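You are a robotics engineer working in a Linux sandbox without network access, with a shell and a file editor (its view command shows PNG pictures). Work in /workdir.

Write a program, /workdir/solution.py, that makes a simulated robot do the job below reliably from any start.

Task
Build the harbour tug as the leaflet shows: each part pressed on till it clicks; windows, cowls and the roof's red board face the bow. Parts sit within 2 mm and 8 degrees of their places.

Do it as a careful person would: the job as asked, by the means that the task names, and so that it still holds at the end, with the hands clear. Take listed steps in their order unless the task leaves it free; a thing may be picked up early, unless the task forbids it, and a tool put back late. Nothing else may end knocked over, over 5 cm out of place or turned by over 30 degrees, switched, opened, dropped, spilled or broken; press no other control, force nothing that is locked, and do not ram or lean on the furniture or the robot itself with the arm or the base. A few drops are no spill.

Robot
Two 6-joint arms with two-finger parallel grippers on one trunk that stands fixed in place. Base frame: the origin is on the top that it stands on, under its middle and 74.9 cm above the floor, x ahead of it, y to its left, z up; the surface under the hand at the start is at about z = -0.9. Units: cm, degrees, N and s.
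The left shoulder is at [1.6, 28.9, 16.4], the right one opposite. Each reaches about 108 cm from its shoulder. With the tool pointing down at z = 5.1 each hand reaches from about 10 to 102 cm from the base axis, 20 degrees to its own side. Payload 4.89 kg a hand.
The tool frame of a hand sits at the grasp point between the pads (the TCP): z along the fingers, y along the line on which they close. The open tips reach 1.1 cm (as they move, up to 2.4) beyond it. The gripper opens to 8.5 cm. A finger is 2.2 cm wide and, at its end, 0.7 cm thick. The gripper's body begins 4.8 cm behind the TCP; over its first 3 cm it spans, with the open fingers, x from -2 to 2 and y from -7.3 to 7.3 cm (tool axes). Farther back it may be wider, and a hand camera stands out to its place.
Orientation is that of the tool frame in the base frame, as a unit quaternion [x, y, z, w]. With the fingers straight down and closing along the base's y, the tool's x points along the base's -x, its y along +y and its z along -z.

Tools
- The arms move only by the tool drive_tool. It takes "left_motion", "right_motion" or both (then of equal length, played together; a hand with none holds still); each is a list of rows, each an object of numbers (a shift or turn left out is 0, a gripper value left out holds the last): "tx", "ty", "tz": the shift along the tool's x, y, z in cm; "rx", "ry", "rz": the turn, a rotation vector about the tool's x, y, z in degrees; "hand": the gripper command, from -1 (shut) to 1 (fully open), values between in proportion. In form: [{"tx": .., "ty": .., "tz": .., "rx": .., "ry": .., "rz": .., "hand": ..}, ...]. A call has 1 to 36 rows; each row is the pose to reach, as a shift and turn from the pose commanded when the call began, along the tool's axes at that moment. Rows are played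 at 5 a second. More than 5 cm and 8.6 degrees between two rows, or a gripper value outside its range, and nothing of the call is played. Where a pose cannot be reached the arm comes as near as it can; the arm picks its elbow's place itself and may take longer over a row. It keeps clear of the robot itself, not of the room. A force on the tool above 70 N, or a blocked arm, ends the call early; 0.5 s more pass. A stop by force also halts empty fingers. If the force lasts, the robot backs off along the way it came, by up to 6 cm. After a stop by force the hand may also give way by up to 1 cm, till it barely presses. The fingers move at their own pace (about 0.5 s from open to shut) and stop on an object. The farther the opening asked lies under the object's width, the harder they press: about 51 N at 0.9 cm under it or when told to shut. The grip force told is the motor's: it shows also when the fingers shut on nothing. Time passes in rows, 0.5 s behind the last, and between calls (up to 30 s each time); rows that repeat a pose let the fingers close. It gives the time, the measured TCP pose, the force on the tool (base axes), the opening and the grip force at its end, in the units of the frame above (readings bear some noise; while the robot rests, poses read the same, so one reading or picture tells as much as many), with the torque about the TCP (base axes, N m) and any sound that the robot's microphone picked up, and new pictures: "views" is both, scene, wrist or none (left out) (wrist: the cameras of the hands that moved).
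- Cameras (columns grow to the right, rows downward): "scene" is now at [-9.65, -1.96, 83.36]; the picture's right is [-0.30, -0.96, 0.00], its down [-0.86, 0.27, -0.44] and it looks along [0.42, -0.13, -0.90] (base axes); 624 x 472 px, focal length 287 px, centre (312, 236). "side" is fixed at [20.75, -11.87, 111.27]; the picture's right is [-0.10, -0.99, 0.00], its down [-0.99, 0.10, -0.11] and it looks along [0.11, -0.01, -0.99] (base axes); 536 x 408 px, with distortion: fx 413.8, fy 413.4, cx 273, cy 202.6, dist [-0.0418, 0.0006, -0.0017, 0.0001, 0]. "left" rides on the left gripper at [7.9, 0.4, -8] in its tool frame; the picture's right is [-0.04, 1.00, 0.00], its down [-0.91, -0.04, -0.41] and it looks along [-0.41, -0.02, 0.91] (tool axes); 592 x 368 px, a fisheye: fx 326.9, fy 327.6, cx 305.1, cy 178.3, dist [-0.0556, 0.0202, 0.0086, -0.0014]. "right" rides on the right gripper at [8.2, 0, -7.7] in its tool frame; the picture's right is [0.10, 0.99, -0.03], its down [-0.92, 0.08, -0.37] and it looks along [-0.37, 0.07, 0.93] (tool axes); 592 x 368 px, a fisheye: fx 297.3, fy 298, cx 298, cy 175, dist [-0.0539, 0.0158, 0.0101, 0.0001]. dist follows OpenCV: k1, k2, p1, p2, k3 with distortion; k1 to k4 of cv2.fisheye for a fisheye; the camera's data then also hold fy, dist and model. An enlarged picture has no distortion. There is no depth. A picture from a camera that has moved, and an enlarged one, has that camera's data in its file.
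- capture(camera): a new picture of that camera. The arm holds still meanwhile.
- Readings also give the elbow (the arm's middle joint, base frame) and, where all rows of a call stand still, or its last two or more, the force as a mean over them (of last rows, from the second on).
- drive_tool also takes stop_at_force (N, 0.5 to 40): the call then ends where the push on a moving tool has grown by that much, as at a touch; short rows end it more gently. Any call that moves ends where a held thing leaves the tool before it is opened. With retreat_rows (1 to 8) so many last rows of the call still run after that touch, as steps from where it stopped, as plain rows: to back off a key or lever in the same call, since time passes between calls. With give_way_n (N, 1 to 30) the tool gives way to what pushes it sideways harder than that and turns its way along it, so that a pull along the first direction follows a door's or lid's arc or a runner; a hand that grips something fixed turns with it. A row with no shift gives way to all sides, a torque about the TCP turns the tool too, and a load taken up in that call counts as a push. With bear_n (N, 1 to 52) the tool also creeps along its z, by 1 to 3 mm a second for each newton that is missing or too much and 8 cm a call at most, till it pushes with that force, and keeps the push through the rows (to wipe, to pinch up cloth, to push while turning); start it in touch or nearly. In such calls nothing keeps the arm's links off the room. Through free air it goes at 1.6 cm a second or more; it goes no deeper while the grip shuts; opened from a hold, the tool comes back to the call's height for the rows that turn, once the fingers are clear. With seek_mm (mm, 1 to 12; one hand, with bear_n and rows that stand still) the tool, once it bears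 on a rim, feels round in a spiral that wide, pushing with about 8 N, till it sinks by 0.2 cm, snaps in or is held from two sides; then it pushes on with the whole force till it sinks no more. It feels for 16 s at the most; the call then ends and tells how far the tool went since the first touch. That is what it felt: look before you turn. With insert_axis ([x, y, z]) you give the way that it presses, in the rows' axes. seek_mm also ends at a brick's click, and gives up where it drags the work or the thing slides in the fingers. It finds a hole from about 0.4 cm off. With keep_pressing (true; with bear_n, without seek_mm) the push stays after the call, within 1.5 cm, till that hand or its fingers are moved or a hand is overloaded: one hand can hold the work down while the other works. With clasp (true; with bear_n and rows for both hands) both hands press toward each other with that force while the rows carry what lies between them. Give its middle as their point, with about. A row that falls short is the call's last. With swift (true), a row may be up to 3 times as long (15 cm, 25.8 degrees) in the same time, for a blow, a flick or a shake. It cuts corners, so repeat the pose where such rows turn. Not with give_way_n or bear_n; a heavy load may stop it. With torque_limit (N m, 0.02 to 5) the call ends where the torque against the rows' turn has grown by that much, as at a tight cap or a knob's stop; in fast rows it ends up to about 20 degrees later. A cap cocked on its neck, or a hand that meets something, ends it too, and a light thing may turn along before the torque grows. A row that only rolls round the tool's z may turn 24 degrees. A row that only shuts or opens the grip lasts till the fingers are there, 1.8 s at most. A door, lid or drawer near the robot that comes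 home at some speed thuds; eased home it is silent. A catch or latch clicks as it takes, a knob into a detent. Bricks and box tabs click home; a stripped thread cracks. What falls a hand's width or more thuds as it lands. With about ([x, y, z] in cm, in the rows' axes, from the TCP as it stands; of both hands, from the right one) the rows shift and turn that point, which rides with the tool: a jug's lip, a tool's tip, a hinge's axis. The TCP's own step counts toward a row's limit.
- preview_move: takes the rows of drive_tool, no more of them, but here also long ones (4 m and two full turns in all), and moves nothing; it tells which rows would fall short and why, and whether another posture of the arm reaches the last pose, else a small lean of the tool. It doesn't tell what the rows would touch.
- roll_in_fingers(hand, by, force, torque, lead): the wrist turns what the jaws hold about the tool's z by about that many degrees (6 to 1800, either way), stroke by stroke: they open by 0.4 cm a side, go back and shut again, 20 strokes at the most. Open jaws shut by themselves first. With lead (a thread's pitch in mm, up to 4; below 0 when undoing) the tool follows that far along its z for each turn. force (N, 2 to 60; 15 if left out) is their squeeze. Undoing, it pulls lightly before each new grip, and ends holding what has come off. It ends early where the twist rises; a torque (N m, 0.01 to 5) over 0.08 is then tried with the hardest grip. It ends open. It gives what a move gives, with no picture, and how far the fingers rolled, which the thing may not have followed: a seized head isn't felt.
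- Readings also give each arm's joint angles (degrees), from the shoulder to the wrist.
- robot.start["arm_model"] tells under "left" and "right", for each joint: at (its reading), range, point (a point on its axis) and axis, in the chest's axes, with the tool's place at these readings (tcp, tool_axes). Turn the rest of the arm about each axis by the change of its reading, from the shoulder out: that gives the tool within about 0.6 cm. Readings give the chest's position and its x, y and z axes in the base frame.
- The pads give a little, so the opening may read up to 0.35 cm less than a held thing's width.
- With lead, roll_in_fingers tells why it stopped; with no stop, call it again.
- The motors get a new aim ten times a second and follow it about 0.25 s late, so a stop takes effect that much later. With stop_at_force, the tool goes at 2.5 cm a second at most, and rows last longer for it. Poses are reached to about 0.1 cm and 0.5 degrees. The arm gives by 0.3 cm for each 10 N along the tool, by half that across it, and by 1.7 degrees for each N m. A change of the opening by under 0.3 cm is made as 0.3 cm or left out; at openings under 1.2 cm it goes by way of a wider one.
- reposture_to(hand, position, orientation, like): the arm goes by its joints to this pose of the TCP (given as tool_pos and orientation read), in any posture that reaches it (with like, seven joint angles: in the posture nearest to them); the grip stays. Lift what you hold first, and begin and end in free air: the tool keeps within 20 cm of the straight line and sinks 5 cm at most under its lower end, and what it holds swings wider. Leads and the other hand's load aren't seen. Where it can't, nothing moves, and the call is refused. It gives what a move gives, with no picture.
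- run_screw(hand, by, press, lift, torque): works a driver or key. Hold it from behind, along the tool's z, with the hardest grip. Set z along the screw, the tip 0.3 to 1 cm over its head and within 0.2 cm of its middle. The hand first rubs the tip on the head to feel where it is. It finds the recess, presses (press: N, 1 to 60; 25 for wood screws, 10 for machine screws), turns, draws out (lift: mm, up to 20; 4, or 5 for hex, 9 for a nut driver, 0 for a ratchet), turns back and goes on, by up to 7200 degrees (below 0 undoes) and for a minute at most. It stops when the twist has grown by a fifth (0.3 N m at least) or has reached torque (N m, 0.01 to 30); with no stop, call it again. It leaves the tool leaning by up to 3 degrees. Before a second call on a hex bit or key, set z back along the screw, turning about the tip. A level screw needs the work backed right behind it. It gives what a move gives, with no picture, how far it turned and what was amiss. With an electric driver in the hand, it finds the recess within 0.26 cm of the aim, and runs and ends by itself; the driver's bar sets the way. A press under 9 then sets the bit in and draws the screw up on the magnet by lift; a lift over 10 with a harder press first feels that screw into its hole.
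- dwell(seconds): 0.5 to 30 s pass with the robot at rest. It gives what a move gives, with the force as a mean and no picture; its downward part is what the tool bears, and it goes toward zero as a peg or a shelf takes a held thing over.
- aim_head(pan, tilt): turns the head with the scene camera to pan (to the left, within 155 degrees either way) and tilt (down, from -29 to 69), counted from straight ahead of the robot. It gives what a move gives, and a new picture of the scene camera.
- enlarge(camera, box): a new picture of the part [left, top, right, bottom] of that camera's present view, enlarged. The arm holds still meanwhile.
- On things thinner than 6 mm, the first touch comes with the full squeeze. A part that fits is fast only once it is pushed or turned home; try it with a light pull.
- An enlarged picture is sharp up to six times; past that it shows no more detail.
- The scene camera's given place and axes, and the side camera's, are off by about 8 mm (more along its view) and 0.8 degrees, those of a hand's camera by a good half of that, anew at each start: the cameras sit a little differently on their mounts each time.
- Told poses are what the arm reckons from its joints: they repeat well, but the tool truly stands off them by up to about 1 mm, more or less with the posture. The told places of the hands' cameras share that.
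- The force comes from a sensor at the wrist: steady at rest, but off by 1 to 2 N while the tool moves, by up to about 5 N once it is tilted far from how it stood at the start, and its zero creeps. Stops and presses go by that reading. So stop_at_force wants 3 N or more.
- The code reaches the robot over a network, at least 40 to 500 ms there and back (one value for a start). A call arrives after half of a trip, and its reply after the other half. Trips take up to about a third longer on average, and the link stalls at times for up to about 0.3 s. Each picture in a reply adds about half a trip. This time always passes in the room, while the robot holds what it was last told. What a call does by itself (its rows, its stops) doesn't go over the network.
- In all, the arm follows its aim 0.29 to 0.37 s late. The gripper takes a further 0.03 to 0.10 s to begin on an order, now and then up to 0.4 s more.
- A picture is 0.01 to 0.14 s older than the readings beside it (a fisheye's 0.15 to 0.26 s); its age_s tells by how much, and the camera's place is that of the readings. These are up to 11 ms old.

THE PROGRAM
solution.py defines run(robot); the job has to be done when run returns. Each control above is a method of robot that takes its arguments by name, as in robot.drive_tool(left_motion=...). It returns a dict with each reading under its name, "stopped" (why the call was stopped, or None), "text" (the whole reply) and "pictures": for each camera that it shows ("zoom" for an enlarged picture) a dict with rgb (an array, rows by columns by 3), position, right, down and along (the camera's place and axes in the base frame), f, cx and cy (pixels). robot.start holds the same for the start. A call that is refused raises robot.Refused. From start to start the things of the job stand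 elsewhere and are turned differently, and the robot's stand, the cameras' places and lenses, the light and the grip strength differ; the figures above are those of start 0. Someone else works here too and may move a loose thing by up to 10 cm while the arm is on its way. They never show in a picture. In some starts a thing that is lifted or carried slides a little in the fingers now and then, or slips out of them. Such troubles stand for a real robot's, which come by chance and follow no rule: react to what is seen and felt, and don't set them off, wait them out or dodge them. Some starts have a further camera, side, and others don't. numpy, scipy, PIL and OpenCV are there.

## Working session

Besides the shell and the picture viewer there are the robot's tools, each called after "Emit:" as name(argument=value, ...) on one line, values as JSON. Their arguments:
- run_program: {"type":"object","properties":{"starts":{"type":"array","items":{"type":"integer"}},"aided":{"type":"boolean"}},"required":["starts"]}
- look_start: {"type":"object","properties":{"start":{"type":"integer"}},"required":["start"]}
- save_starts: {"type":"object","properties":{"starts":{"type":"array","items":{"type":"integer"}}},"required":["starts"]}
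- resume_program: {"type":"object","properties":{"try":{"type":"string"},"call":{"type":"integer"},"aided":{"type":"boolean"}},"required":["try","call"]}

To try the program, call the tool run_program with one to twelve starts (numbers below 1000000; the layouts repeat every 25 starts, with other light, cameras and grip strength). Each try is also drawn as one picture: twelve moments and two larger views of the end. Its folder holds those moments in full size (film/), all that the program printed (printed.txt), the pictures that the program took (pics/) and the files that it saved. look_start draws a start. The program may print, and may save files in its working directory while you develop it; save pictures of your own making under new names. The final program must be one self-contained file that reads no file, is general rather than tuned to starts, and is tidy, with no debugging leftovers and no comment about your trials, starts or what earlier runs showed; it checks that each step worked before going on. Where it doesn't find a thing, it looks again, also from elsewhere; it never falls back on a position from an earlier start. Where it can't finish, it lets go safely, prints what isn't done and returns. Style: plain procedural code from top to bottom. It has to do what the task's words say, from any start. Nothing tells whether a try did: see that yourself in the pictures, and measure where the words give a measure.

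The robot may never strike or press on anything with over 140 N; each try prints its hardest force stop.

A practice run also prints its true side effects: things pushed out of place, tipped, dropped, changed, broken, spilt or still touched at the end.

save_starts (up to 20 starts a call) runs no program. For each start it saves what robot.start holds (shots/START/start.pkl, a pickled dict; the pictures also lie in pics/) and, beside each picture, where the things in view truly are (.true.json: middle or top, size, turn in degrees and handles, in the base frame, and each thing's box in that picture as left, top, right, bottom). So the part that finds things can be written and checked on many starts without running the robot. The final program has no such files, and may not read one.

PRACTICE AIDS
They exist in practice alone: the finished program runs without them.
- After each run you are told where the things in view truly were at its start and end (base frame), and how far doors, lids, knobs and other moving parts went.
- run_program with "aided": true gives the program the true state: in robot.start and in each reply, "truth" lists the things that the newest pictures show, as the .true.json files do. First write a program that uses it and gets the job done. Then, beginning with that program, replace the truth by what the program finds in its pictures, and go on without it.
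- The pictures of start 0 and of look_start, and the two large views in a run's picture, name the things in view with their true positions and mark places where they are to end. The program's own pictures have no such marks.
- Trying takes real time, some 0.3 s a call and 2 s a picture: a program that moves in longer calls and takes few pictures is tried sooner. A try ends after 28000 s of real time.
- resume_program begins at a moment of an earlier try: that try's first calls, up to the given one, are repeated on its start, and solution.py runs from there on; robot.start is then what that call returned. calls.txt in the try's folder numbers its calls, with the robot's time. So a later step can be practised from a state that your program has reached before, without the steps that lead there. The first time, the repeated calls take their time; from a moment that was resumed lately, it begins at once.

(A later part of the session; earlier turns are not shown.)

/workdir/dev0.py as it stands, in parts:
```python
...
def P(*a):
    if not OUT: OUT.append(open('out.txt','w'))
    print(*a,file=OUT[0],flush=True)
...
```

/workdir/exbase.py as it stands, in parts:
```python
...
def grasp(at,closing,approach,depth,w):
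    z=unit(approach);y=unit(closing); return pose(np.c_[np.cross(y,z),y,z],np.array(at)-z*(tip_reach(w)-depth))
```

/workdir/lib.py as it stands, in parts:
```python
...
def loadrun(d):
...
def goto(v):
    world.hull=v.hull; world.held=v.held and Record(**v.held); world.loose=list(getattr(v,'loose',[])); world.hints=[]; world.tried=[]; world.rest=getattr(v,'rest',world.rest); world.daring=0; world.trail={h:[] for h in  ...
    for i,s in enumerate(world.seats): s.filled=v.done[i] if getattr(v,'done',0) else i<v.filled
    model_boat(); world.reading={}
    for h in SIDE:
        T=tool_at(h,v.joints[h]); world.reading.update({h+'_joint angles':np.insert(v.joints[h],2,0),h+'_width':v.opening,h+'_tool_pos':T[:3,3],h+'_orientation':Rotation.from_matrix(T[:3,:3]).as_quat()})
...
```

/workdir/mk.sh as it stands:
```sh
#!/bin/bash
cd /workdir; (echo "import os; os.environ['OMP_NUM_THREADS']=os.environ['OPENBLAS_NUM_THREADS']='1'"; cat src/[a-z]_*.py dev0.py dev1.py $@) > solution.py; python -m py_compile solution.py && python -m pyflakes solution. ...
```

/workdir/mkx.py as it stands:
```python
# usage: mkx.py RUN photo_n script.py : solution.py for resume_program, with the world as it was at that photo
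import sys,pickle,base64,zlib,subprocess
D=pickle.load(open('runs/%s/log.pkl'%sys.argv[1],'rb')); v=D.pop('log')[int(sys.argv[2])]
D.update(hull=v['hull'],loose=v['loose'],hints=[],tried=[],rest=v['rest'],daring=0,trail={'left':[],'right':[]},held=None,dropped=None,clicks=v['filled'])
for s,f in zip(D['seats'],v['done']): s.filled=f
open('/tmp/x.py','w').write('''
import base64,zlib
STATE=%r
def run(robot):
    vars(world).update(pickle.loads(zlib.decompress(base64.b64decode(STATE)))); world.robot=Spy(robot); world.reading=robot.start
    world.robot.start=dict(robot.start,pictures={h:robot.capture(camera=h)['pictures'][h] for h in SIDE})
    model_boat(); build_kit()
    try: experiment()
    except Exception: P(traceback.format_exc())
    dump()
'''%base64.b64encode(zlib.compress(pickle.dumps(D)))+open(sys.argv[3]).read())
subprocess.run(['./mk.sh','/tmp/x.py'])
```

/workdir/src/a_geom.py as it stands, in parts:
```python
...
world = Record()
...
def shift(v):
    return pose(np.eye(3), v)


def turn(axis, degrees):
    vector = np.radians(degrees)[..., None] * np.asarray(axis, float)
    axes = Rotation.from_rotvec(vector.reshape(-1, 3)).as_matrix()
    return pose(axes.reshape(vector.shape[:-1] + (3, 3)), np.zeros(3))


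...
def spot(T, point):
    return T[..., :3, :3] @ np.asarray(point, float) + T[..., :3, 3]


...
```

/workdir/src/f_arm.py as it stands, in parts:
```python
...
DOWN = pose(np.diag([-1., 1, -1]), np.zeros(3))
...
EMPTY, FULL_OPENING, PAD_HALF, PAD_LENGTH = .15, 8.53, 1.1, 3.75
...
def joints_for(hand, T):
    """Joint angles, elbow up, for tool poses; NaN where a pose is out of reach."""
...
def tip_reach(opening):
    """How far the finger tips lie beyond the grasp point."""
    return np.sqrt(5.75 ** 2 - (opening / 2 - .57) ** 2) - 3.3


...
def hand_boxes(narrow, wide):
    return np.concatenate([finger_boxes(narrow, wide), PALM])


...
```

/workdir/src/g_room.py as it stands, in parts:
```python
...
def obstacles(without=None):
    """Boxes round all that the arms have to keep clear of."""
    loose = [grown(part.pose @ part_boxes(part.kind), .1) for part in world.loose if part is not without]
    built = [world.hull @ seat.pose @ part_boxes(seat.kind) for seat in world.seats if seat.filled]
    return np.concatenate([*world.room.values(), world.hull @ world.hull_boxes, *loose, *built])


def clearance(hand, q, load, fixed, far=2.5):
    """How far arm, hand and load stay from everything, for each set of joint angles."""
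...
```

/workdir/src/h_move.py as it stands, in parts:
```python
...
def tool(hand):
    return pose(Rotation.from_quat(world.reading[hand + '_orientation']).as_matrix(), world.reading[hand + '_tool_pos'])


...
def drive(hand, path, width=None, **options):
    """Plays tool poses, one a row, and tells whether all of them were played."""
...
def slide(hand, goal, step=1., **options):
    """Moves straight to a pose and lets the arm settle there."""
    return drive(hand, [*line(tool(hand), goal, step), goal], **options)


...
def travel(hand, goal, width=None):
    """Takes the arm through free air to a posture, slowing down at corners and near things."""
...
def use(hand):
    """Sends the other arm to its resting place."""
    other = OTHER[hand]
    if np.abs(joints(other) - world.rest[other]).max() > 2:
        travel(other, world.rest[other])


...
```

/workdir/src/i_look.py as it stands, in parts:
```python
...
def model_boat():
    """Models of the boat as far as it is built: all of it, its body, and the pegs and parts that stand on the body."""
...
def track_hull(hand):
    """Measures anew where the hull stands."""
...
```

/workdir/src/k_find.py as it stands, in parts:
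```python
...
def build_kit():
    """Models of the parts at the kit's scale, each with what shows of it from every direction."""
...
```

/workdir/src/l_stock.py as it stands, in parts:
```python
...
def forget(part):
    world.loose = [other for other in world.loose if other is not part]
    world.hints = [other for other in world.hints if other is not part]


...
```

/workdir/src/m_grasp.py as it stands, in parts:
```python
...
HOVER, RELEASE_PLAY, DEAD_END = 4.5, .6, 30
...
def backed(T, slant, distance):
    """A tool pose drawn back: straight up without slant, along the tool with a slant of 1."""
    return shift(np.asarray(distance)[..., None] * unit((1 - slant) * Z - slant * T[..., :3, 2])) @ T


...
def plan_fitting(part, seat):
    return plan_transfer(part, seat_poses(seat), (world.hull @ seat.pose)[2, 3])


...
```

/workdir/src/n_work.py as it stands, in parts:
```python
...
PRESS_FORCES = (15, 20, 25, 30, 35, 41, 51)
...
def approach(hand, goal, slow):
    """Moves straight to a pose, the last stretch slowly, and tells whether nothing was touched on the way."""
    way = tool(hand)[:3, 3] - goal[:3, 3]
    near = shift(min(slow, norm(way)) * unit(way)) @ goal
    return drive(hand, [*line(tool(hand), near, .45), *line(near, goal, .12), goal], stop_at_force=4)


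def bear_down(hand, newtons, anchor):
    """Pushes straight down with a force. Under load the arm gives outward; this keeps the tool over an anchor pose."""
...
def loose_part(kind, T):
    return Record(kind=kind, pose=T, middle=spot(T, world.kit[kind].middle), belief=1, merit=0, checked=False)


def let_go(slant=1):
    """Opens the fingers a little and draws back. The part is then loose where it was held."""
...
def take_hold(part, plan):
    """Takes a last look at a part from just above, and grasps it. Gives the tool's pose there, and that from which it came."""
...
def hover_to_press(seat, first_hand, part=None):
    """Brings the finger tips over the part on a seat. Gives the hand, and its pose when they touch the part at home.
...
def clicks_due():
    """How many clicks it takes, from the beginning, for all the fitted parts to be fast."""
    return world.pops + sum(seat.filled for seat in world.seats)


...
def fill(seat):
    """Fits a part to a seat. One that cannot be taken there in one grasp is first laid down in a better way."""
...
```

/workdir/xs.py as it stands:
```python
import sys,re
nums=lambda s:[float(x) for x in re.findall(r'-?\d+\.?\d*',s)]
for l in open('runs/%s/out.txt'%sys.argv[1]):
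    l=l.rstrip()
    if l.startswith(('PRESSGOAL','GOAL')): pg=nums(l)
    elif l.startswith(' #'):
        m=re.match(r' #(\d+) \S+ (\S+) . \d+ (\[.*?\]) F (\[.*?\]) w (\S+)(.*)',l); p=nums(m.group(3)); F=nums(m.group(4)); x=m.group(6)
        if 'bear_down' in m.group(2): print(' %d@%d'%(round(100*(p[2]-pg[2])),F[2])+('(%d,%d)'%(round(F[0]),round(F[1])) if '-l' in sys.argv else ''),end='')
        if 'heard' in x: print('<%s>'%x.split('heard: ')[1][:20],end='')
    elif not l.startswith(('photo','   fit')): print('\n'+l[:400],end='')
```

```bash
cd /workdir && cat > pops.py <<'EOF'
import sys,re,glob
for d in sorted(glob.glob('runs/0*_start*')):
    if int(d[5:8]) in (27,28,29,30) : continue
    try: L=open(d+'/out.txt').read().split('\n')
    except: continue
    seat=''; last=''; ev=[]; sn=[]
    for i,l in enumerate(L):
        if l.startswith('=====SEAT'): seat=' '.join(l.split()[1:3])
        if l.startswith(' #') and 'heard' in l:
            m=re.match(r' #(\d+) \S+ (\S+) . \d+ (\[.*?\]) F (\[.*?\]) w (\S+)(.*)',l)
            if not m: continue
            h=l.split('heard: ')[1]
            if 'pop' in h or h.count('snap')>1: ev.append('   %s #%s %s F%s %s'%(seat,m.group(1),m.group(2),m.group(4),h))
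            if 'snap' in h and seat and int(seat.split()[0])>=9: sn.append('%s:%d'%(seat.split()[0],eval(m.group(4))[2]))
    if sn: print(d,' '.join(sn)); [print(e) for e in ev]
EOF
python pops.py; grep -n -B12 -A3 'heard: pop' runs/024_start100/out.txt | head -24 | cut -c1-200
```

```text
runs/019_start0 9:24 10:10 11:37 12:25 13:25 14:36 15:37 16:24 17:36 18:23
   19 beacon #691 bear_down<set_on_peg<fill F[0.3, -0.1, 2.9] pop stopped in row 3 (right hand): it sank and bears again, or is held from two sides; the commanded pose is now the measured one
runs/020_start36 9:36
runs/020_start38 9:38 10:24 11:27 12:26 13:25 14:25 15:24 16:27 17:24 18:24 19:26
runs/020_start41 9:37 10:24 11:25 12:13 13:24 14:36 15:26 16:37 17:37 18:24 19:13
runs/020_start57 9:37
runs/021_start100 9:23 10:24
runs/021_start107 9:39 10:12 11:33 12:32 13:22 14:40 15:31 16:39 17:31 18:22 19:32
runs/021_start111 9:41 10:31 11:12 12:12 13:13 14:30 15:29
runs/022_start102 9:31 10:23 11:23 12:23 13:22 14:20 15:23 16:23 17:31 18:33 19:30 19:50
   19 beacon #1580 bear_down<press_home<fill F[-2.4, -3.2, 30.6] snap, pop
   19 beacon #1581 bear_down<press_home<fill F[-4.1, -4.6, 41.1] pop
runs/024_start100 9:22 10:22 11:22 12:21 13:22 14:22 15:31 16:21 17:28 18:32 18:40 19:22
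   17 crown #719 let_go<fill F[-0.2, -1.0, -0.2] pop
   17 crown #727 bear_down<press_home<fill F[-2.5, 0.8, 28.7] snap, snap
   18 mast #755 bear_down<press_home<fill F[-1.0, -1.4, 32.2] snap, pop
   18 mast #757 bear_down<press_home<fill F[-1.1, -1.5, 6.5] pop
runs/024_start101 9:41 10:21
runs/024_start103 9:30 10:30 11:32 12:23 13:23 14:41 15:31 16:23 17:31 18:22 19:12
runs/024_start106 9:31 10:23 11:23 12:23 13:12 14:22 15:23 16:21 17:22 18:23 19:24
runs/026_start104 9:31 10:13 11:13 12:22 13:23 14:22 15:31 16:29 17:31 18:21 19:22
runs/026_start105 9:41 10:21 11:32 12:23 13:21 14:21 15:30 16:23 17:30 18:32 19:30
runs/026_start108 9:33 10:22 11:21 12:22 13:21 14:31 15:23 16:42 17:22 18:23 19:24
   16 roof #690 bear_down<press_home<fill F[-2.7, -3.0, 42.4] snap, pop
runs/026_start109 9:22 10:24 11:31 12:21 13:22 14:30 15:21 16:22 17:42 18:31 19:32
   19 beacon #734 bear_down<press_home<fill F[-0.4, -0.8, 32.1] pop, snap
runs/026_start110 9:32 10:22 11:23 12:24 13:21 14:32 15:33 16:31 17:29 18:30 19:22
runs/026_start112 9:21 10:23 11:22 12:32 13:21 14:33 15:30 16:41 17:19 18:31 19:12
   16 roof #613 bear_down<press_home<fill F[-4.4, -0.3, 41.2] snap, pop
   17 crown #679 bear_down<press_home<fill F[-0.7, 0.7, 19.5] snap, snap
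runs/026_start115 9:22 10:12 11:22 12:21 13:32 14:23 15:31 16:31 17:31 18:14 19:31 19:49
   19 beacon #823 bear_down<press_home<fill F[-2.4, -1.6, 31.9] snap, pop
   19 beacon #824 bear_down<press_home<fill F[-4.2, -2.7, 42.8] pop
928- #712 1435.6 travel<aim_at<fill l 20 [34.89, -3.62, 17.22] F [0.0, -0.9, -0.7] w 3.12
929- #713 1438.1 travel<aim_at<fill l 9 [31.2, -10.87, 18.08] F [-0.1, -0.6, -0.7] w 3.12
930-photo 155 aim_at<fill left [ 31.27 -10.93  13.44] [ 39.03 -12.22  25.79] [  51.   15.   98.  113.   90. -138.] cpu 150
931-   fit check_grip part sup 0.67 d [-0.07 -0.    0.02] r [-0.   1.6 -0. ]
932-   fit check_grip part sup 0.47 d [0.08 0.01 0.05] r [ -0.3 -29.8  -0.1]
933-   fit sight_boat boat sup 0.69 d [ 0.06 -0.02 -0.  ] r [ 0. -0. -0.]
934-GOAL [ 31.39 -10.96  13.47]
935- #715 1441.3 touch_down<set_on_peg<fill l 11 [31.39, -10.96, 14.41] F [-0.7, -1.7, -0.5] w 3.12
936- #716 1443.6 touch_down<set_on_peg<fill l 14 [31.39, -10.96, 13.94] F [-0.2, -1.2, -0.9] w 3.12 stopped in row 9 (left hand): FORCE
937- #717 1444.9 bear_down<touch_down<set_on_peg l 3 [31.41, -10.96, 13.61] F [-1.4, -0.3, 7.1] w 3.12
938- #718 1446.2 bear_down<touch_down<set_on_peg l 3 [31.4, -10.96, 13.62] F [0.0, -1.5, 0.3] w 3.12
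939-TOUCH 0.14 [ 0.02 -0.  ] [ 31.39 -10.96]
940: #719 1447.3 let_go<fill l 1 [31.4, -10.95, 13.62] F [-0.2, -1.0, -0.2] w 3.72 heard: pop
941- #720 1448.8 slide<let_go<fill l 4 [31.4, -10.96, 15.13] F [0.0, -1.6, -0.8] w 3.72
942- #721 1450.4 travel<hover_to_press<press_home l 4 [31.23, -10.94, 17.45] F [-0.6, -2.0, -1.1] w 0.0
943-PRESSGOAL [ 31.27 -10.93  14.4 ]
--
981- #748 1513.6 slide<let_go<fill l 10 [31.3, -9.36, 17.34] F [-2.8, -2.2, -0.4] w 1.83
982- #749 1517.2 travel<hover_to_press<press_home l 14 [31.32, -15.19, 24.23] F [-0.3, -1.2, -0.2] w 0.0
983-PRESSGOAL [ 31.31 -15.16  21.17]
984-photo 161 press_home<fill left [ 31.31 -15.16  14.82] [31.48 -7.22 31.9 ] [ 54.  18.  85. 103.  90. -36.] cpu 158
985-   fit sight_boat boat sup 0.81 d [ 0.08 -0.01  0.02] r [-0. -0. -0.]
986-   fit press_home part sup 0.87 d [0.09 0.01 0.05] r [ 0.1 -0.  -2.3]
987- #751 1521.0 approach<press_home<fill l 18 [31.35, -15.21, 21.31] F [-0.3, -1.6, 0.9] w 0.0 stopped in row 15 (left hand): FORCE
```

```bash
cd /workdir && cat lib.py; cat > t38.py <<'EOF'
from lib import *
for run in ('024_start100','026_start108','026_start109','026_start115'):
    V=loadrun('runs/'+run); build_kit(); goto(V[-2])
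    for s in world.seats: s.filled=True
    world.loose=[]; world.tried=[]; world.daring=0
    for k in (9,14,15,16,6):
        seat=world.seats[k]; seat.filled=False
        pl=plan_fitting(loose_part(seat.kind,world.hull@seat.pose),seat); seat.filled=True
        print(run,seat.kind,pl and (pl.hand,pl.grasp[:3,3].round(1),pl.grasp[:3,2].round(2),round(pl.width,2),pl.play,pl.slant,round(pl.cost,1)))
EOF
OMP_NUM_THREADS=1 python t38.py; sed -n 1,163p src/f_arm.py | grep -n -A14 'def finger_boxes'
```

```text
import sys,pickle,glob,json,time
import util as U
def loadsrc(upto='z'):
    for f in sorted(glob.glob('src/[a-%s]_*.py'%upto)): exec(compile(open(f).read(),f,'exec'),globals())
loadsrc()
np.set_printoptions(suppress=True,linewidth=200,precision=3)
def mkview(p): return Record(rgb=p['rgb'],f=p['f'],centre=np.array([p['cx'],p['cy']])-.5,pose=U.campose(p),blurs={})
def draw(m,T,v,sz=250,pad=1.15):
    t=trace(m,T,v,.1,most=3000); c=pixels(v,spot(T,m.middle)); r=m.radius*v.f/norm(v.pose[:3,3]-T[:3,3])*pad
    k=sz/(2*r); im=cv2.warpAffine(v.rgb,np.array([[k,0,sz/2-c[0]*k],[0,k,sz/2-c[1]*k]]),(sz,sz),flags=cv2.INTER_CUBIC)
    if t:
        for a in ((t.at-c)*k+sz/2).round().astype(int):
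            if 0<=a.min() and a.max()<sz: im[a[1],a[0]]=(0,255,255)
    return im
def loadrun(d):
    D=pickle.load(open(d+'/log.pkl','rb')); V=[]
    for p in D['log']:
        v=Record(**p); v.blurs={}
        if v.rgb.ndim<3: v.rgb=cv2.imdecode(v.rgb,1)
        v.pose=v.told@D['mount_error'][v.hand]; V.append(v)
    world.__dict__.update({k:x for k,x in D.items() if k!='log'}); model_boat()
    if '018_' in d:
        dz=shift((world.hull[2,3]-world.bench[2,3])*Z); world.bench=dz@world.bench; world.board=dz@world.board; world.room={k:dz@b for k,b in world.room.items()}
    return V
def goto(v):
    world.hull=v.hull; world.held=v.held and Record(**v.held); world.loose=list(getattr(v,'loose',[])); world.hints=[]; world.tried=[]; world.rest=getattr(v,'rest',world.rest); world.daring=0; world.trail={h:[] for h in SIDE}
    for i,s in enumerate(world.seats): s.filled=v.done[i] if getattr(v,'done',0) else i<v.filled
    model_boat(); world.reading={}
    for h in SIDE:
        T=tool_at(h,v.joints[h]); world.reading.update({h+'_joint angles':np.insert(v.joints[h],2,0),h+'_width':v.opening,h+'_tool_pos':T[:3,3],h+'_orientation':Rotation.from_matrix(T[:3,:3]).as_quat()})
def prep(d):
    V=loadrun(d)
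    for v in V:
        if not hasattr(v,'joints'): v.joints=getattr(v,'q',None) or {v.hand:joints_for(v.hand,v.tool)}
    world.bench=shift(world.hull[:3,3])@turn(Z,np.degrees(np.arctan(world.hull[1,1]/world.hull[0,1])))
    world.grey={h:peg_grey([v for v in V[1:13] if v.hand==h]) for h in SIDE}; world.tints=dict(TINTS)
    world.seats=[Record(kind=k,filled=False) for s in LEAFLET for k,_,_ in s]; world.loose=[]; world.room.pop('rest',0)
    return V[13:-1 if '015' in d else -3]
NAMES={'towing winch':'winch','engine hatch':'hatch','anchor windlass':'windlass','wheelhouse roof':'roof','signal mast':'mast','roof beacon':'beacon','smokestack crown':'crown','cowl ventilator':'cowl'}
def truth(s):
    out={}
    for f in glob.glob(f'shots/{s%25}/pics/*.true.json'):
        for t in json.load(open(f))['things']: out[tuple(t['centre'])]=dict(t,kind=NAMES.get(t['name'],t['name']))
    return list(out.values())
DS=['runs/016_start0']+[f'runs/015_start{s}' for s in(2,4,20)]+sorted(glob.glob('runs/017_*'))
import resource
resource.setrlimit(resource.RLIMIT_AS,(2500000000,)*2)
024_start100 deckhouse ('left', array([-2.3,  0. ,  3.8]), array([ 0.38,  0.  , -0.92]), np.float64(5.47), 1.2, 0, np.float64(0.9))
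024_start100 wheelhouse None
024_start100 smokestack None
024_start100 roof ('right', array([1.8, 0. , 2.8]), array([-0.13,  0.  , -0.99]), np.float64(5.09), 1.2, 0, np.float32(-1.1))
024_start100 hatch ('left', array([2.4, 0. , 2.8]), array([ 0.,  0., -1.]), np.float64(5.07), 1.2, 0, np.float64(3.1))
026_start108 deckhouse ('left', array([-2. ,  0. ,  4.2]), array([ 0.26,  0.  , -0.97]), np.float64(5.55), 1.2, 0, np.float64(-0.3))
026_start108 wheelhouse None
026_start108 smokestack None
026_start108 roof ('right', array([1.7, 0. , 2.3]), array([-0.13,  0.  , -0.99]), np.float64(5.16), 1.2, 0, np.float64(-1.3))
026_start108 hatch ('left', array([2.4, 0. , 2.8]), array([ 0.,  0., -1.]), np.float64(5.14), 0.55, 0, np.float32(3.0))
026_start109 deckhouse ('right', array([-2. ,  0. ,  4.3]), array([ 0.26,  0.  , -0.97]), np.float64(5.52), 1.2, 0, np.float32(0.1))
026_start109 wheelhouse None
026_start109 smokestack None
026_start109 roof ('right', array([1.9, 0. , 2.7]), array([ 0.,  0., -1.]), np.float64(5.13), 1.2, 0, np.float32(-1.3))
026_start109 hatch ('right', array([2.4, 0. , 2.7]), array([ 0.,  0., -1.]), np.float64(5.11), 0.55, 0, np.float64(3.1))
026_start115 deckhouse ('left', array([-2. ,  0. ,  4.2]), array([ 0.26,  0.  , -0.97]), np.float64(5.52), 1.2, 0, np.float64(-0.2))
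026_start115 wheelhouse None
026_start115 smokestack None
026_start115 roof ('right', array([1.7, 0. , 2.3]), array([-0.13,  0.  , -0.99]), np.float64(5.14), 1.2, 0, np.float32(-1.3))
026_start115 hatch ('right', array([2.4, 0. , 2.5]), array([ 0.,  0., -1.]), np.float64(5.12), 1.2, 0, np.float64(3.3))
86:def finger_boxes(narrow, wide):
87-    """The room that the fingers take up between two openings."""
88-    a, b, near, far = narrow / 2, wide / 2, tip_reach(wide), tip_reach(narrow)
89-    finger = np.array([box((-PAD_HALF, a, near - PAD_LENGTH), (PAD_HALF, b + .78, far)),
90-                       box((-.8, a + .7, near - PAD_LENGTH), (.8, b + 1.35, far - .6)),
91-                       bar((0, b + .9, near - 1.25), (0, b + 2.7, near - 4.6), X, 1.1, .55),
92-                       box((-1.5, a + .05, near - 6), (1.5, b + 2.9, far - 3.6)),
93-                       bar((0, b + 2.2, near - 5), (0, 6.2, -8), X, 2, 1.1)])
94-    return np.concatenate([finger, turn(Z, 180) @ finger])
95-
96-
97-PALM = np.array([box((-2.2, -4, -10), (2.2, 4, -4.6)), box((-2.2, -7.5, -9.7), (2.2, 7.5, -6.5)),
98-                 box((-6, -3.2, -12.5), (3.9, 3.2, -7.4)), box((3.5, -2.1, -12.5), (10.4, 2.3, -7))])
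99-
100-
```

```bash
cd /workdir && cat > x4.py <<'EOF'
def loose(): return world.clicks<clicks_due()
def feel(k,forces=(),until=None):
    seat=world.seat=world.seats[k]; hand,T=hover_to_press(seat,'left'); P('FEEL',seat.kind)
    push(hand,T,forces,until)
def push(hand,T,forces,until):
    if not approach(hand,shift(-.45*Z)@T,1.4):
        a=tool(hand); bear_down(hand,4,a)
        for i,n in enumerate(forces):
            if until and until(): break
            bear_down(hand,n,a)
        bear_down(hand,4,a)
    slide(hand,backed(T,1,HOVER))
def grip_push(k):
    seat=world.seats[k]; P('GRIPPUSH')
    part, seat.filled = loose_part(seat.kind, world.hull @ seat.pose), False
    plan = plan_fitting(part, seat); goal,_=take_hold(part,plan); P('PRESSGOAL',goal[:3,3]); a=tool(plan.hand)
    for n in (4,10,*PRESS_FORCES):
        if world.clicks<clicks_due()+1: bear_down(plan.hand,n,a)
    bear_down(plan.hand,4,a); forget(let_go()); seat.filled=True
def direct():
    seat=world.seats[9]; home=world.hull@seat.pose; P('DIRECT')
    pts=np.array(list(product(np.arange(-4.5,2,.5),(-2.3,-1.2,0,1.2,2.3),[2.74])))*world.scale
    S=[(norm(p[:2])+lean/15,home@shift(p)@turn(Z,b)@turn(Y,lean)@shift(-PAD_HALF*X)@shift(tip_reach(0)*Z)@turn(Z,f)@DOWN,p,lean,b) for p in pts for lean in (10,20,35) for b in range(0,360,45) for f in (0,180)]
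    T=np.array([s[1] for s in S]); c=np.array([s[0] for s in S]); hand='left'
    g=np.min([clearance(hand,joints_for(hand,backed(T,1,u)),hand_boxes(0,0),obstacles(),.4) for u in (.4,2.5,HOVER)],0)
    k=np.where(g>.2,c,99).argmin(); P(S[k][2:],g[k]); T=T[k]; use(hand); travel(hand,joints_for(hand,backed(T,1,3)),0); P('PRESSGOAL',T[:3,3])
    push(hand,T,(10,*PRESS_FORCES),lambda:not loose())
def experiment():
    world.seats[18].filled=True; world.loose=[p for p in world.loose if p.kind!='mast']; model_boat(); world.pops=1; world.clicks=19; world.missing_clicks=0
    world.seat=world.seats[18]; fast=lambda:not loose()
    for i in range(6):
        P('--- round',i)
        for f in ((direct,lambda:grip_push(9))*2)[i%2:]:
            try:
                if loose(): f()
            except Trouble as e: P(e)
        if loose(): P('STUCK'); continue
        track_hull('left')
        if not world.seats[19].filled: fill(world.seats[19])
        feel(19,(15,20,25,30,35,41),loose)
EOF
python mkx.py 024_start100 161 x4.py
```

```text
(no output)
```

Emit:
resume_program(try="024_start100", call=758)

```text
start 100: the program ran to its end; ended at 1909 s after 197 calls; force stops 0; side effects: the hand isn't clear of tug mast; picture: runs/031_start100/film.png
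truly, at the start (base frame, cm): deckhouse middle [45.8, -10.0, 1.6], turned 90.0 degrees; towing winch middle [44.0, 1.2, 1.5], turned -19.0 degrees; engine hatch middle [44.8, -21.5, 0.9], turned -90.0 degrees; lifeboat middle [16.0, 23.3, 0.2], turned -96.0 degrees; anchor windlass middle [41.8, -44.5, 0.9], turned 127.0 degrees; wheelhouse middle [18.6, -52.6, 0.7], turned 163.0 degrees; wheelhouse roof middle [48.1, -38.4, 0.8], turned 2.0 degrees; signal mast middle [55.9, 19.3, -0.4], turned 80.0 degrees; roof beacon middle [30.5, -48.5, 0.7], turned -158.0 degrees; smokestack middle [43.8, 30.2, 1.4], turned -85.0 degrees; smokestack crown middle [31.6, 28.2, 0.6], turned 159.0 degrees; bollard middle [20.8, 32.7, -0.2], turned -64.0 degrees; bollard middle [27.5, 20.8, 0.7], turned -72.0 degrees; bollard middle [49.8, -33.4, 0.7], turned -179.0 degrees; life raft middle [33.8, 19.6, 0.7], turned 85.0 degrees; life raft middle [25.1, -48.7, 0.7], turned 45.0 degrees
truly, at the end (base frame, cm): deckhouse middle [31.3, -12.2, 5.8], turned -90.0 degrees; towing winch middle [31.2, -2.0, 5.6], turned -90.0 degrees; engine hatch middle [31.2, 2.4, 5.0], turned 91.0 degrees; lifeboat middle [31.2, 2.4, 6.5], turned 91.0 degrees; anchor windlass middle [31.4, -22.4, 5.3], turned -90.0 degrees; wheelhouse middle [31.4, -16.7, 8.5], turned -90.0 degrees; wheelhouse roof middle [31.4, -16.7, 10.4], turned -90.0 degrees; signal mast middle [31.4, -15.2, 14.8], turned 88.0 degrees; roof beacon middle [31.4, -18.2, 11.8], turned -23.0 degrees; smokestack middle [31.3, -11.0, 9.1], turned 105.0 degrees; smokestack crown middle [31.3, -11.0, 11.4], turned 172.0 degrees; bollard middle [29.3, 6.3, 5.2], turned -147.0 degrees; bollard middle [33.0, 6.3, 5.2], turned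 -51.0 degrees; bollard middle [31.4, -25.9, 5.2], turned -10.0 degrees; life raft middle [35.7, -7.7, 5.3], turned 91.0 degrees; life raft middle [26.9, -7.8, 5.3], turned -89.0 degrees
```

```bash
cd /workdir && python xs.py 031_start100 | cut -c1-220
```

```text
--- round 0
DIRECT
(array([-4.51, -2.31,  2.75]), 10, 0) -0.9603978182735358
the arm has no free way
GRIPPUSH
PLAN fit deckhouse [ 31.28 -12.11   5.69] up [ 0. -0.  1.] r 15/15v c-0.2 play 1.2 slant 0.0 w 5.47 from [ 31.27 -10.17   8.11] to [ 31.27 -10.17   8.11]<snap> 6@4
HULL [0.05 0.  ] -0.09
=====SEAT 19 beacon call 17 cpu 5
INSPECT beacon [ 30.32 -48.49   0.55] -> [('beacon', array([ 30.33, -48.5 ,   0.66]), np.float64(0.84), 0.78)]
PLAN fit beacon [ 30.33 -48.5    0.66] up [-1.   -0.09  0.  ] r 14/75 c2.7 play 1.2 slant 0.0 w 1.40 from [ 30.23 -49.38   2.69] to [ 32.95 -19.36  12.62] 23@3 25@0
TOUCH 0.23 [0.01 0.01] [ 32.9  -19.37] 17@2 15@13 13@18 2@23<snap> 4@5
FEEL beacon -1@4 -2@15 -2@18 -3@24<pop> -1@4
--- round 1
GRIPPUSH
PLAN fit deckhouse [ 31.33 -12.11   5.69] up [ 0. -0.  1.] r 15/15v c0.2 play 1.2 slant 0.0 w 5.47 from [ 31.32 -10.1    8.34] to [ 31.32 -10.1    8.34]<snap> 2@3
HULL [-0.   -0.01] 0.06
FEEL beacon 0@4 -1@14 -2@20 -2@24<pop> -1@6
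--- round 2
DIRECT
(array([-4.51, -2.31,  2.75]), 10, 0) -0.9603978182735187
the arm has no free way
GRIPPUSH
PLAN fit deckhouse [ 31.32 -12.12   5.69] up [ 0. -0.  1.] l 15/15v c0.7 play 1.2 slant 0.0 w 5.47 from [ 31.31 -10.11   8.34] to [ 31.31 -10.11   8.34]<snap> 6@3
HULL [0.03 0.01] 0.12
FEEL beacon 1@5 1@13 0@19 -1@26<pop> 1@5
--- round 3
GRIPPUSH
PLAN fit deckhouse [ 31.36 -12.11   5.69] up [ 0. -0.  1.] l 0/0 c3.3 play 1.2 slant 0.0 w 5.47 from [31.29 -3.96  8.02] to [31.29 -3.96  8.02] 3@9 2@9 1@11 0@19 -2@14 -5@22 -11@30 -15@31 -18@34 -19@38 -33@46 -31@6
DIRECT
(array([-4.51, -2.31,  2.75]), 10, 0) -0.9603978182735305
the arm has no free way
GRIPPUSH
PLAN fit deckhouse [ 31.36 -12.11   5.69] up [ 0. -0.  1.] r 0/0 c2.1 play 1.2 slant 0.0 w 5.47 from [31.29 -3.96  6.66] to [31.29 -3.96  6.66] 3@2 3@13 2@13 1@20 -3@25 -7@29 -9@37 -10@39 -11@51 -11@11
STUCK
--- round 4
DIRECT
(array([-4.51, -2.31,  2.75]), 10, 0) -0.9603978182735305
the arm has no free way
GRIPPUSH
PLAN fit deckhouse [ 31.36 -12.11   5.69] up [ 0. -0.  1.] l 15/15 c3.1 play 1.2 slant 0.0 w 5.47 from [31.29 -4.45  6.66] to [31.29 -4.45  6.66] 2@5 2@6 2@9 0@12 -2@13 -4@19 -9@22 -13@29 -14@33 -17@36 -20@48 -19@8
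DIRECT
(array([-4.51, -2.31,  2.75]), 10, 0) -0.9603978182735305
the arm has no free way
GRIPPUSH
PLAN fit deckhouse [ 31.36 -12.11   5.69] up [ 0. -0.  1.] r 30/30 c3.6 play 1.2 slant 0.0 w 5.47 from [31.29 -3.63  6.64] to [31.29 -3.63  6.64]
the arm was stopped on its way
HULL [-0.   -0.05] -0.03
FEEL beacon 1@5 0@13 0@18 0@24 -1@30 -2@33 -2@40 1@5
--- round 5
HULL [ 0.03 -0.01] 0.05
FEEL beacon -1@4 -2@13 -2@19 -3@26 -3@30 -3@35 -3@40 -1@6
```

```bash
cd /workdir && grep -B3 -A1 'heard' runs/031_start100/out.txt | grep -v '^photo' | cut -c1-330 | head -70; grep -B4 'stopped on its way' runs/031_start100/out.txt | cut -c1-400
```

```text
   fit take_hold part sup 0.79 d [-0.   -0.03  0.02] r [-0.1 -0.1 -0. ]
 #7 1551.4 approach<take_hold<grip_push r 17 [31.22, -10.18, 8.14] F [0.1, -0.7, 0.9] w 6.72
 #8 1552.7 take_hold<grip_push<<lambda> r 2 [31.26, -10.17, 8.18] F [-0.8, -1.3, 4.1] w 5.47 heard: snap
PRESSGOAL [ 31.26 -10.19   8.12]
--
 #40 1623.7 bear_down<press_home<fill r 3 [31.41, -18.13, 15.45] F [-0.4, -0.4, 2.9] w 0.0
 #41 1625.0 bear_down<press_home<fill r 3 [31.36, -18.14, 15.43] F [0.3, 0.2, 13.3] w 0.0
 #42 1626.3 bear_down<press_home<fill r 3 [31.37, -18.13, 15.41] F [-0.6, 0.1, 18.8] w 0.0
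 #43 1627.6 bear_down<press_home<fill r 3 [31.42, -18.13, 15.3] F [-1.1, 0.3, 23.6] w 0.0 heard: snap
 #44 1628.9 bear_down<press_home<fill r 3 [31.43, -18.11, 15.32] F [-0.6, -0.2, 5.7] w 0.0
--
 #50 1646.7 bear_down<push<feel l 3 [31.34, -18.08, 15.27] F [-1.4, -0.5, 4.5] w 0.0
 #51 1648.0 bear_down<push<feel l 3 [31.34, -18.09, 15.26] F [-2.9, 2.1, 15.5] w 0.0
 #52 1649.3 bear_down<push<feel l 3 [31.33, -18.07, 15.26] F [-1.2, -1.0, 18.2] w 0.0
 #53 1650.5 bear_down<push<feel l 3 [31.32, -18.06, 15.25] F [-2.0, 0.2, 24.8] w 0.0 heard: pop
 #54 1651.8 bear_down<push<feel l 3 [31.33, -18.08, 15.27] F [-1.4, -0.2, 4.3] w 0.0
--
   fit take_hold part sup 0.76 d [-0.03 -0.03  0.01] r [-0.1 -0.1  0.1]
 #61 1673.3 approach<take_hold<grip_push r 17 [31.29, -10.11, 8.33] F [-0.9, -0.8, 0.8] w 6.64
 #62 1675.2 take_hold<grip_push<<lambda> r 2 [31.28, -10.08, 8.37] F [-0.5, -0.8, 0.8] w 5.52 heard: snap
PRESSGOAL [ 31.28 -10.13   8.35]
--
 #75 1701.3 bear_down<push<feel l 3 [31.39, -18.12, 15.28] F [-1.0, -0.7, 4.1] w 0.0
 #76 1702.6 bear_down<push<feel l 3 [31.37, -18.11, 15.27] F [-1.3, -2.2, 14.1] w 0.0
 #77 1703.9 bear_down<push<feel l 3 [31.38, -18.11, 15.26] F [-2.3, -0.5, 20.5] w 0.0
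 #78 1705.2 bear_down<push<feel l 3 [31.38, -18.11, 15.26] F [-2.6, 0.7, 24.7] w 0.0 heard: pop
 #79 1706.4 bear_down<push<feel l 3 [31.39, -18.1, 15.27] F [-2.3, -3.2, 6.0] w 0.0
--
   fit take_hold part sup 0.83 d [ 0.01 -0.01 -0.01] r [-0.  -0.1  0. ]
 #87 1724.3 approach<take_hold<grip_push l 17 [31.28, -10.14, 8.37] F [-1.2, -1.5, -0.7] w 6.72
 #88 1726.4 take_hold<grip_push<<lambda> l 2 [31.31, -10.12, 8.39] F [-1.6, -1.0, 1.9] w 5.47 heard: snap
PRESSGOAL [ 31.32 -10.12   8.33]
--
 #100 1749.7 bear_down<push<feel l 3 [31.42, -18.13, 15.29] F [-1.4, 0.4, 5.9] w 0.0
 #101 1751.0 bear_down<push<feel l 3 [31.43, -18.12, 15.29] F [-2.9, -1.0, 13.6] w 0.0
 #102 1752.3 bear_down<push<feel l 3 [31.42, -18.12, 15.28] F [-1.3, -0.3, 19.6] w 0.0
 #103 1753.6 bear_down<push<feel l 3 [31.42, -18.11, 15.27] F [-2.1, 1.5, 26.4] w 0.0 heard: pop
 #104 1754.9 bear_down<push<feel l 3 [31.43, -18.12, 15.29] F [-1.4, 0.2, 5.9] w 0.0
the arm has no free way
GRIPPUSH
PLAN fit deckhouse [ 31.36 -12.11   5.69] up [ 0. -0.  1.] r 30/30 c3.6 play 1.2 slant 0.0 w 5.47 from [31.29 -3.63  6.64] to [31.29 -3.63  6.64]
 #165 1861.9 travel<use<take_hold l 20 [31.98, -2.04, 13.42] F [-1.9, -0.9, -1.9] w 0.0 stopped in row 3 (left hand): the held thing left the tool; the commanded pose is now the measured one
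the arm was stopped on its way
```

```bash
cd /workdir && cat > x5.py <<'EOF'
def loose(): return world.clicks<clicks_due()
def feel(k,forces=(),until=None):
    seat=world.seat=world.seats[k]; hand,T=hover_to_press(seat,'left'); P('FEEL',seat.kind)
    if not approach(hand,shift(-.45*Z)@T,1.4):
        a=tool(hand); bear_down(hand,4,a)
        for i,n in enumerate(forces):
            if until and until(): break
            bear_down(hand,n,a)
        bear_down(hand,4,a)
    slide(hand,backed(T,1,HOVER))
def grip_push(k):
    seat=world.seats[k]; P('GRIPPUSH',seat.kind); due=clicks_due(); world.tried=[]
    part, seat.filled = loose_part(seat.kind, world.hull @ seat.pose), False
    try:
        plan = plan_fitting(part, seat); goal,_=take_hold(part,plan); P('PRESSGOAL',goal[:3,3]); hand=plan.hand; a=tool(hand)
        for n in (3,10):
            if world.clicks<due: bear_down(hand,n,a)
            for b in (0,180,90,270):
                if world.clicks<due:
                    d=.15*world.hull[:3,:3]@spot(turn(Z,b),X); P(' wig',n,b)
                    drive(hand,shift(np.outer((.5,1,1,.5,0),d))@tool(hand),bear_n=n,insert_axis=(-tool(hand)[2, :3]).tolist())
        bear_down(hand,2,a); forget(let_go())
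    finally: seat.filled=True
def experiment():
    world.seats[18].filled=True; world.loose=[p for p in world.loose if p.kind!='mast']; model_boat(); world.pops=1; world.clicks=19; world.missing_clicks=0
    world.seat=world.seats[18]; fast=lambda:not loose()
    for i in range(9):
        P('--- round',i)
        for k in ((17,9,9),(16,9,9),(9,9))[i%3]:
            try:
                if loose(): grip_push(k)
            except Trouble as e: P(e)
        if loose(): P('STUCK'); continue
        track_hull('left')
        if not world.seats[19].filled: fill(world.seats[19])
        feel(19,(15,20,25,30,35,41),loose)
EOF
python mkx.py 024_start100 161 x5.py
```

```text
(no output)
```

Emit:
resume_program(try="024_start100", call=758)

```text
start 100: the program ran to its end; ended at 2462 s after 478 calls; force stops 0; side effects: the hand isn't clear of tug mast; picture: runs/032_start100/film.png
truly, at the start (base frame, cm): deckhouse middle [45.8, -10.0, 1.6], turned 90.0 degrees; towing winch middle [44.0, 1.2, 1.5], turned -19.0 degrees; engine hatch middle [44.8, -21.5, 0.9], turned -90.0 degrees; lifeboat middle [16.0, 23.3, 0.2], turned -96.0 degrees; anchor windlass middle [41.8, -44.5, 0.9], turned 127.0 degrees; wheelhouse middle [18.6, -52.6, 0.7], turned 163.0 degrees; wheelhouse roof middle [48.1, -38.4, 0.8], turned 2.0 degrees; signal mast middle [55.9, 19.3, -0.4], turned 80.0 degrees; roof beacon middle [30.5, -48.5, 0.7], turned -158.0 degrees; smokestack middle [43.8, 30.2, 1.4], turned -85.0 degrees; smokestack crown middle [31.6, 28.2, 0.6], turned 159.0 degrees; bollard middle [20.8, 32.7, -0.2], turned -64.0 degrees; bollard middle [27.5, 20.8, 0.7], turned -72.0 degrees; bollard middle [49.8, -33.4, 0.7], turned -179.0 degrees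; life raft middle [33.8, 19.6, 0.7], turned 85.0 degrees; life raft middle [25.1, -48.7, 0.7], turned 45.0 degrees
truly, at the end (base frame, cm): deckhouse middle [31.4, -12.1, 5.8], turned -90.0 degrees; towing winch middle [31.3, -2.0, 5.6], turned -90.0 degrees; engine hatch middle [31.3, 2.4, 5.0], turned 91.0 degrees; lifeboat middle [31.3, 2.4, 6.5], turned 91.0 degrees; anchor windlass middle [31.4, -22.3, 5.3], turned -90.0 degrees; wheelhouse middle [31.4, -16.7, 8.5], turned -90.0 degrees; wheelhouse roof middle [31.4, -16.7, 10.4], turned -90.0 degrees; signal mast middle [31.4, -15.2, 14.8], turned 88.0 degrees; roof beacon middle [31.4, -18.1, 11.8], turned 103.0 degrees; smokestack middle [31.3, -11.0, 9.1], turned 104.0 degrees; smokestack crown middle [31.3, -11.0, 11.4], turned 172.0 degrees; bollard middle [29.4, 6.3, 5.2], turned -147.0 degrees; bollard middle [33.1, 6.3, 5.2], turned -52.0 degrees; bollard middle [31.5, -25.9, 5.2], turned -10.0 degrees; life raft middle [35.7, -7.7, 5.3], turned 91.0 degrees; life raft middle [26.9, -7.7, 5.3], turned -89.0 degrees
Trying again: the beacon slipped out of the fingers.
```

```bash
cd /workdir && python xs.py 032_start100 | grep -v '^PLAN' | tr '\n' ' ' | sed 's/---/\n---/g' | cut -c1-900
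```

```text
 
--- round 0 GRIPPUSH crown  wig 3 0  wig 3 180  wig 3 90  wig 3 270 0@11  wig 10 0  wig 10 180  wig 10 90  wig 10 270 0@0 GRIPPUSH deckhouse  wig 3 0  wig 3 180  wig 3 90  wig 3 270 -3@8<snap> -2@3 HULL [ 0.05 -0.03] -0.04 =====SEAT 19 beacon call 39 cpu 8 INSPECT beacon [ 30.32 -48.49   0.55] -> [('beacon', array([ 30.31, -48.49,   0.66]), np.float64(0.82), 0.71)] !! TROUBLE drive the beacon slipped out of the fingers SCAN [ 30.27 -49.37   0.  ] [('beaco', 28, -48, 68)] HINTS [] INSPECT beacon [ 28.21 -48.21   0.57] -> [('beacon', array([ 28.18, -48.23,   0.69]), np.float64(0.85), 0.82)] TOUCH 0.09 [ 0.   -0.02] [ 31.55 -20.18] 16@5 13@15 12@20 2@23<snap, pop> 3@5 PRESS crown 3@5 2@16 1@20 1@25 0@31 0@35 0@41 -1@51 3@5 EASE crown PRESS crown 15@5 12@15 6@19 2@25 2@30 2@35 1@41 1@51 5@6 PRESS roof 5@4 4@13 3@19 3@24 2@30 1@36 1@41 0@50 4@7 EASE roof PRESS roof 13@4 5@16 4@18 3@24 2@30 2@
--- round 1 GRIPPUSH roof  wig 3 0  wig 3 180  wig 3 90  wig 3 270 -6@11  wig 10 0  wig 10 180  wig 10 90  wig 10 270 -6@2 GRIPPUSH deckhouse HULL [0.05 0.04] -0.01 FEEL beacon 1@5 1@15 0@19 0@24<pop> 1@5 
--- round 2 GRIPPUSH deckhouse  wig 3 0  wig 3 180  wig 3 90<snap> -1@0 HULL [ 0.05 -0.02] -0.01 FEEL beacon 1@5 1@14 0@20<pop> 1@4 
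--- round 3 GRIPPUSH crown  wig 3 0  wig 3 180  wig 3 90  wig 3 270 4@11  wig 10 0  wig 10 180  wig 10 90  wig 10 270 4@3 GRIPPUSH deckhouse HULL [-0.05  0.02] 0.11 FEEL beacon 0@4 -1@15 -2@18<pop> -1@5 
--- round 4 GRIPPUSH roof  wig 3 0  wig 3 180  wig 3 90  wig 3 270 9@11  wig 10 0  wig 10 180  wig 10 90  wig 10 270 10@2 GRIPPUSH deckhouse  wig 3 0  wig 3 180  wig 3 90<snap> 0@4 HULL [ 0.01 -0.  ] -0.1 FEEL beacon -2@5 -2@13 -3@19 -4@26<pop> -2@5 
--- round 5 GRIPPUSH deckhouse  wig 3 0<snap> 5@1 HULL [ 0.04 -0.04] 0.06 FEEL beacon -4@6 -5@14 -5@17<pop> -4@5 
--- round 6 GRIPPUSH crown  wig 3 0  wig 3 180  wig 3 90  wig 3 270 3@8  wig 10 0  wig 10 180  wig 10 90  wig 10 270 3@3 GRIPPUSH deckhouse  wig 3 0<snap> -7@3 HULL [-0.05  0.06] 0.04 FEEL beacon 0@7 -1@14 -1@18<pop> 0@5 
--- round 7 GRIPPUSH roof  wig 3 0  wig 3 180  wig 3 90  wig 3 270 -1@8  wig 10 0  wig 10 180  wig 10 90  wig 10 270 -1@3 GRIPPUSH deckhouse  wig 3 0  wig 3 180  wig 3 90  wig 3 270 7@9<snap> 7@4 HULL [ 0.01 -0.03] -0.13 FEEL beacon 2@5 2@13 1@19 0@26<pop> 2@5 
--- round 8 GRIPPUSH deckhouse  wig 3 0  wig 3 180<snap> 8@3 HULL [0. 0.] -0.03 FEEL beacon 0@4 0@13 -1@18<pop> 0@5 
```

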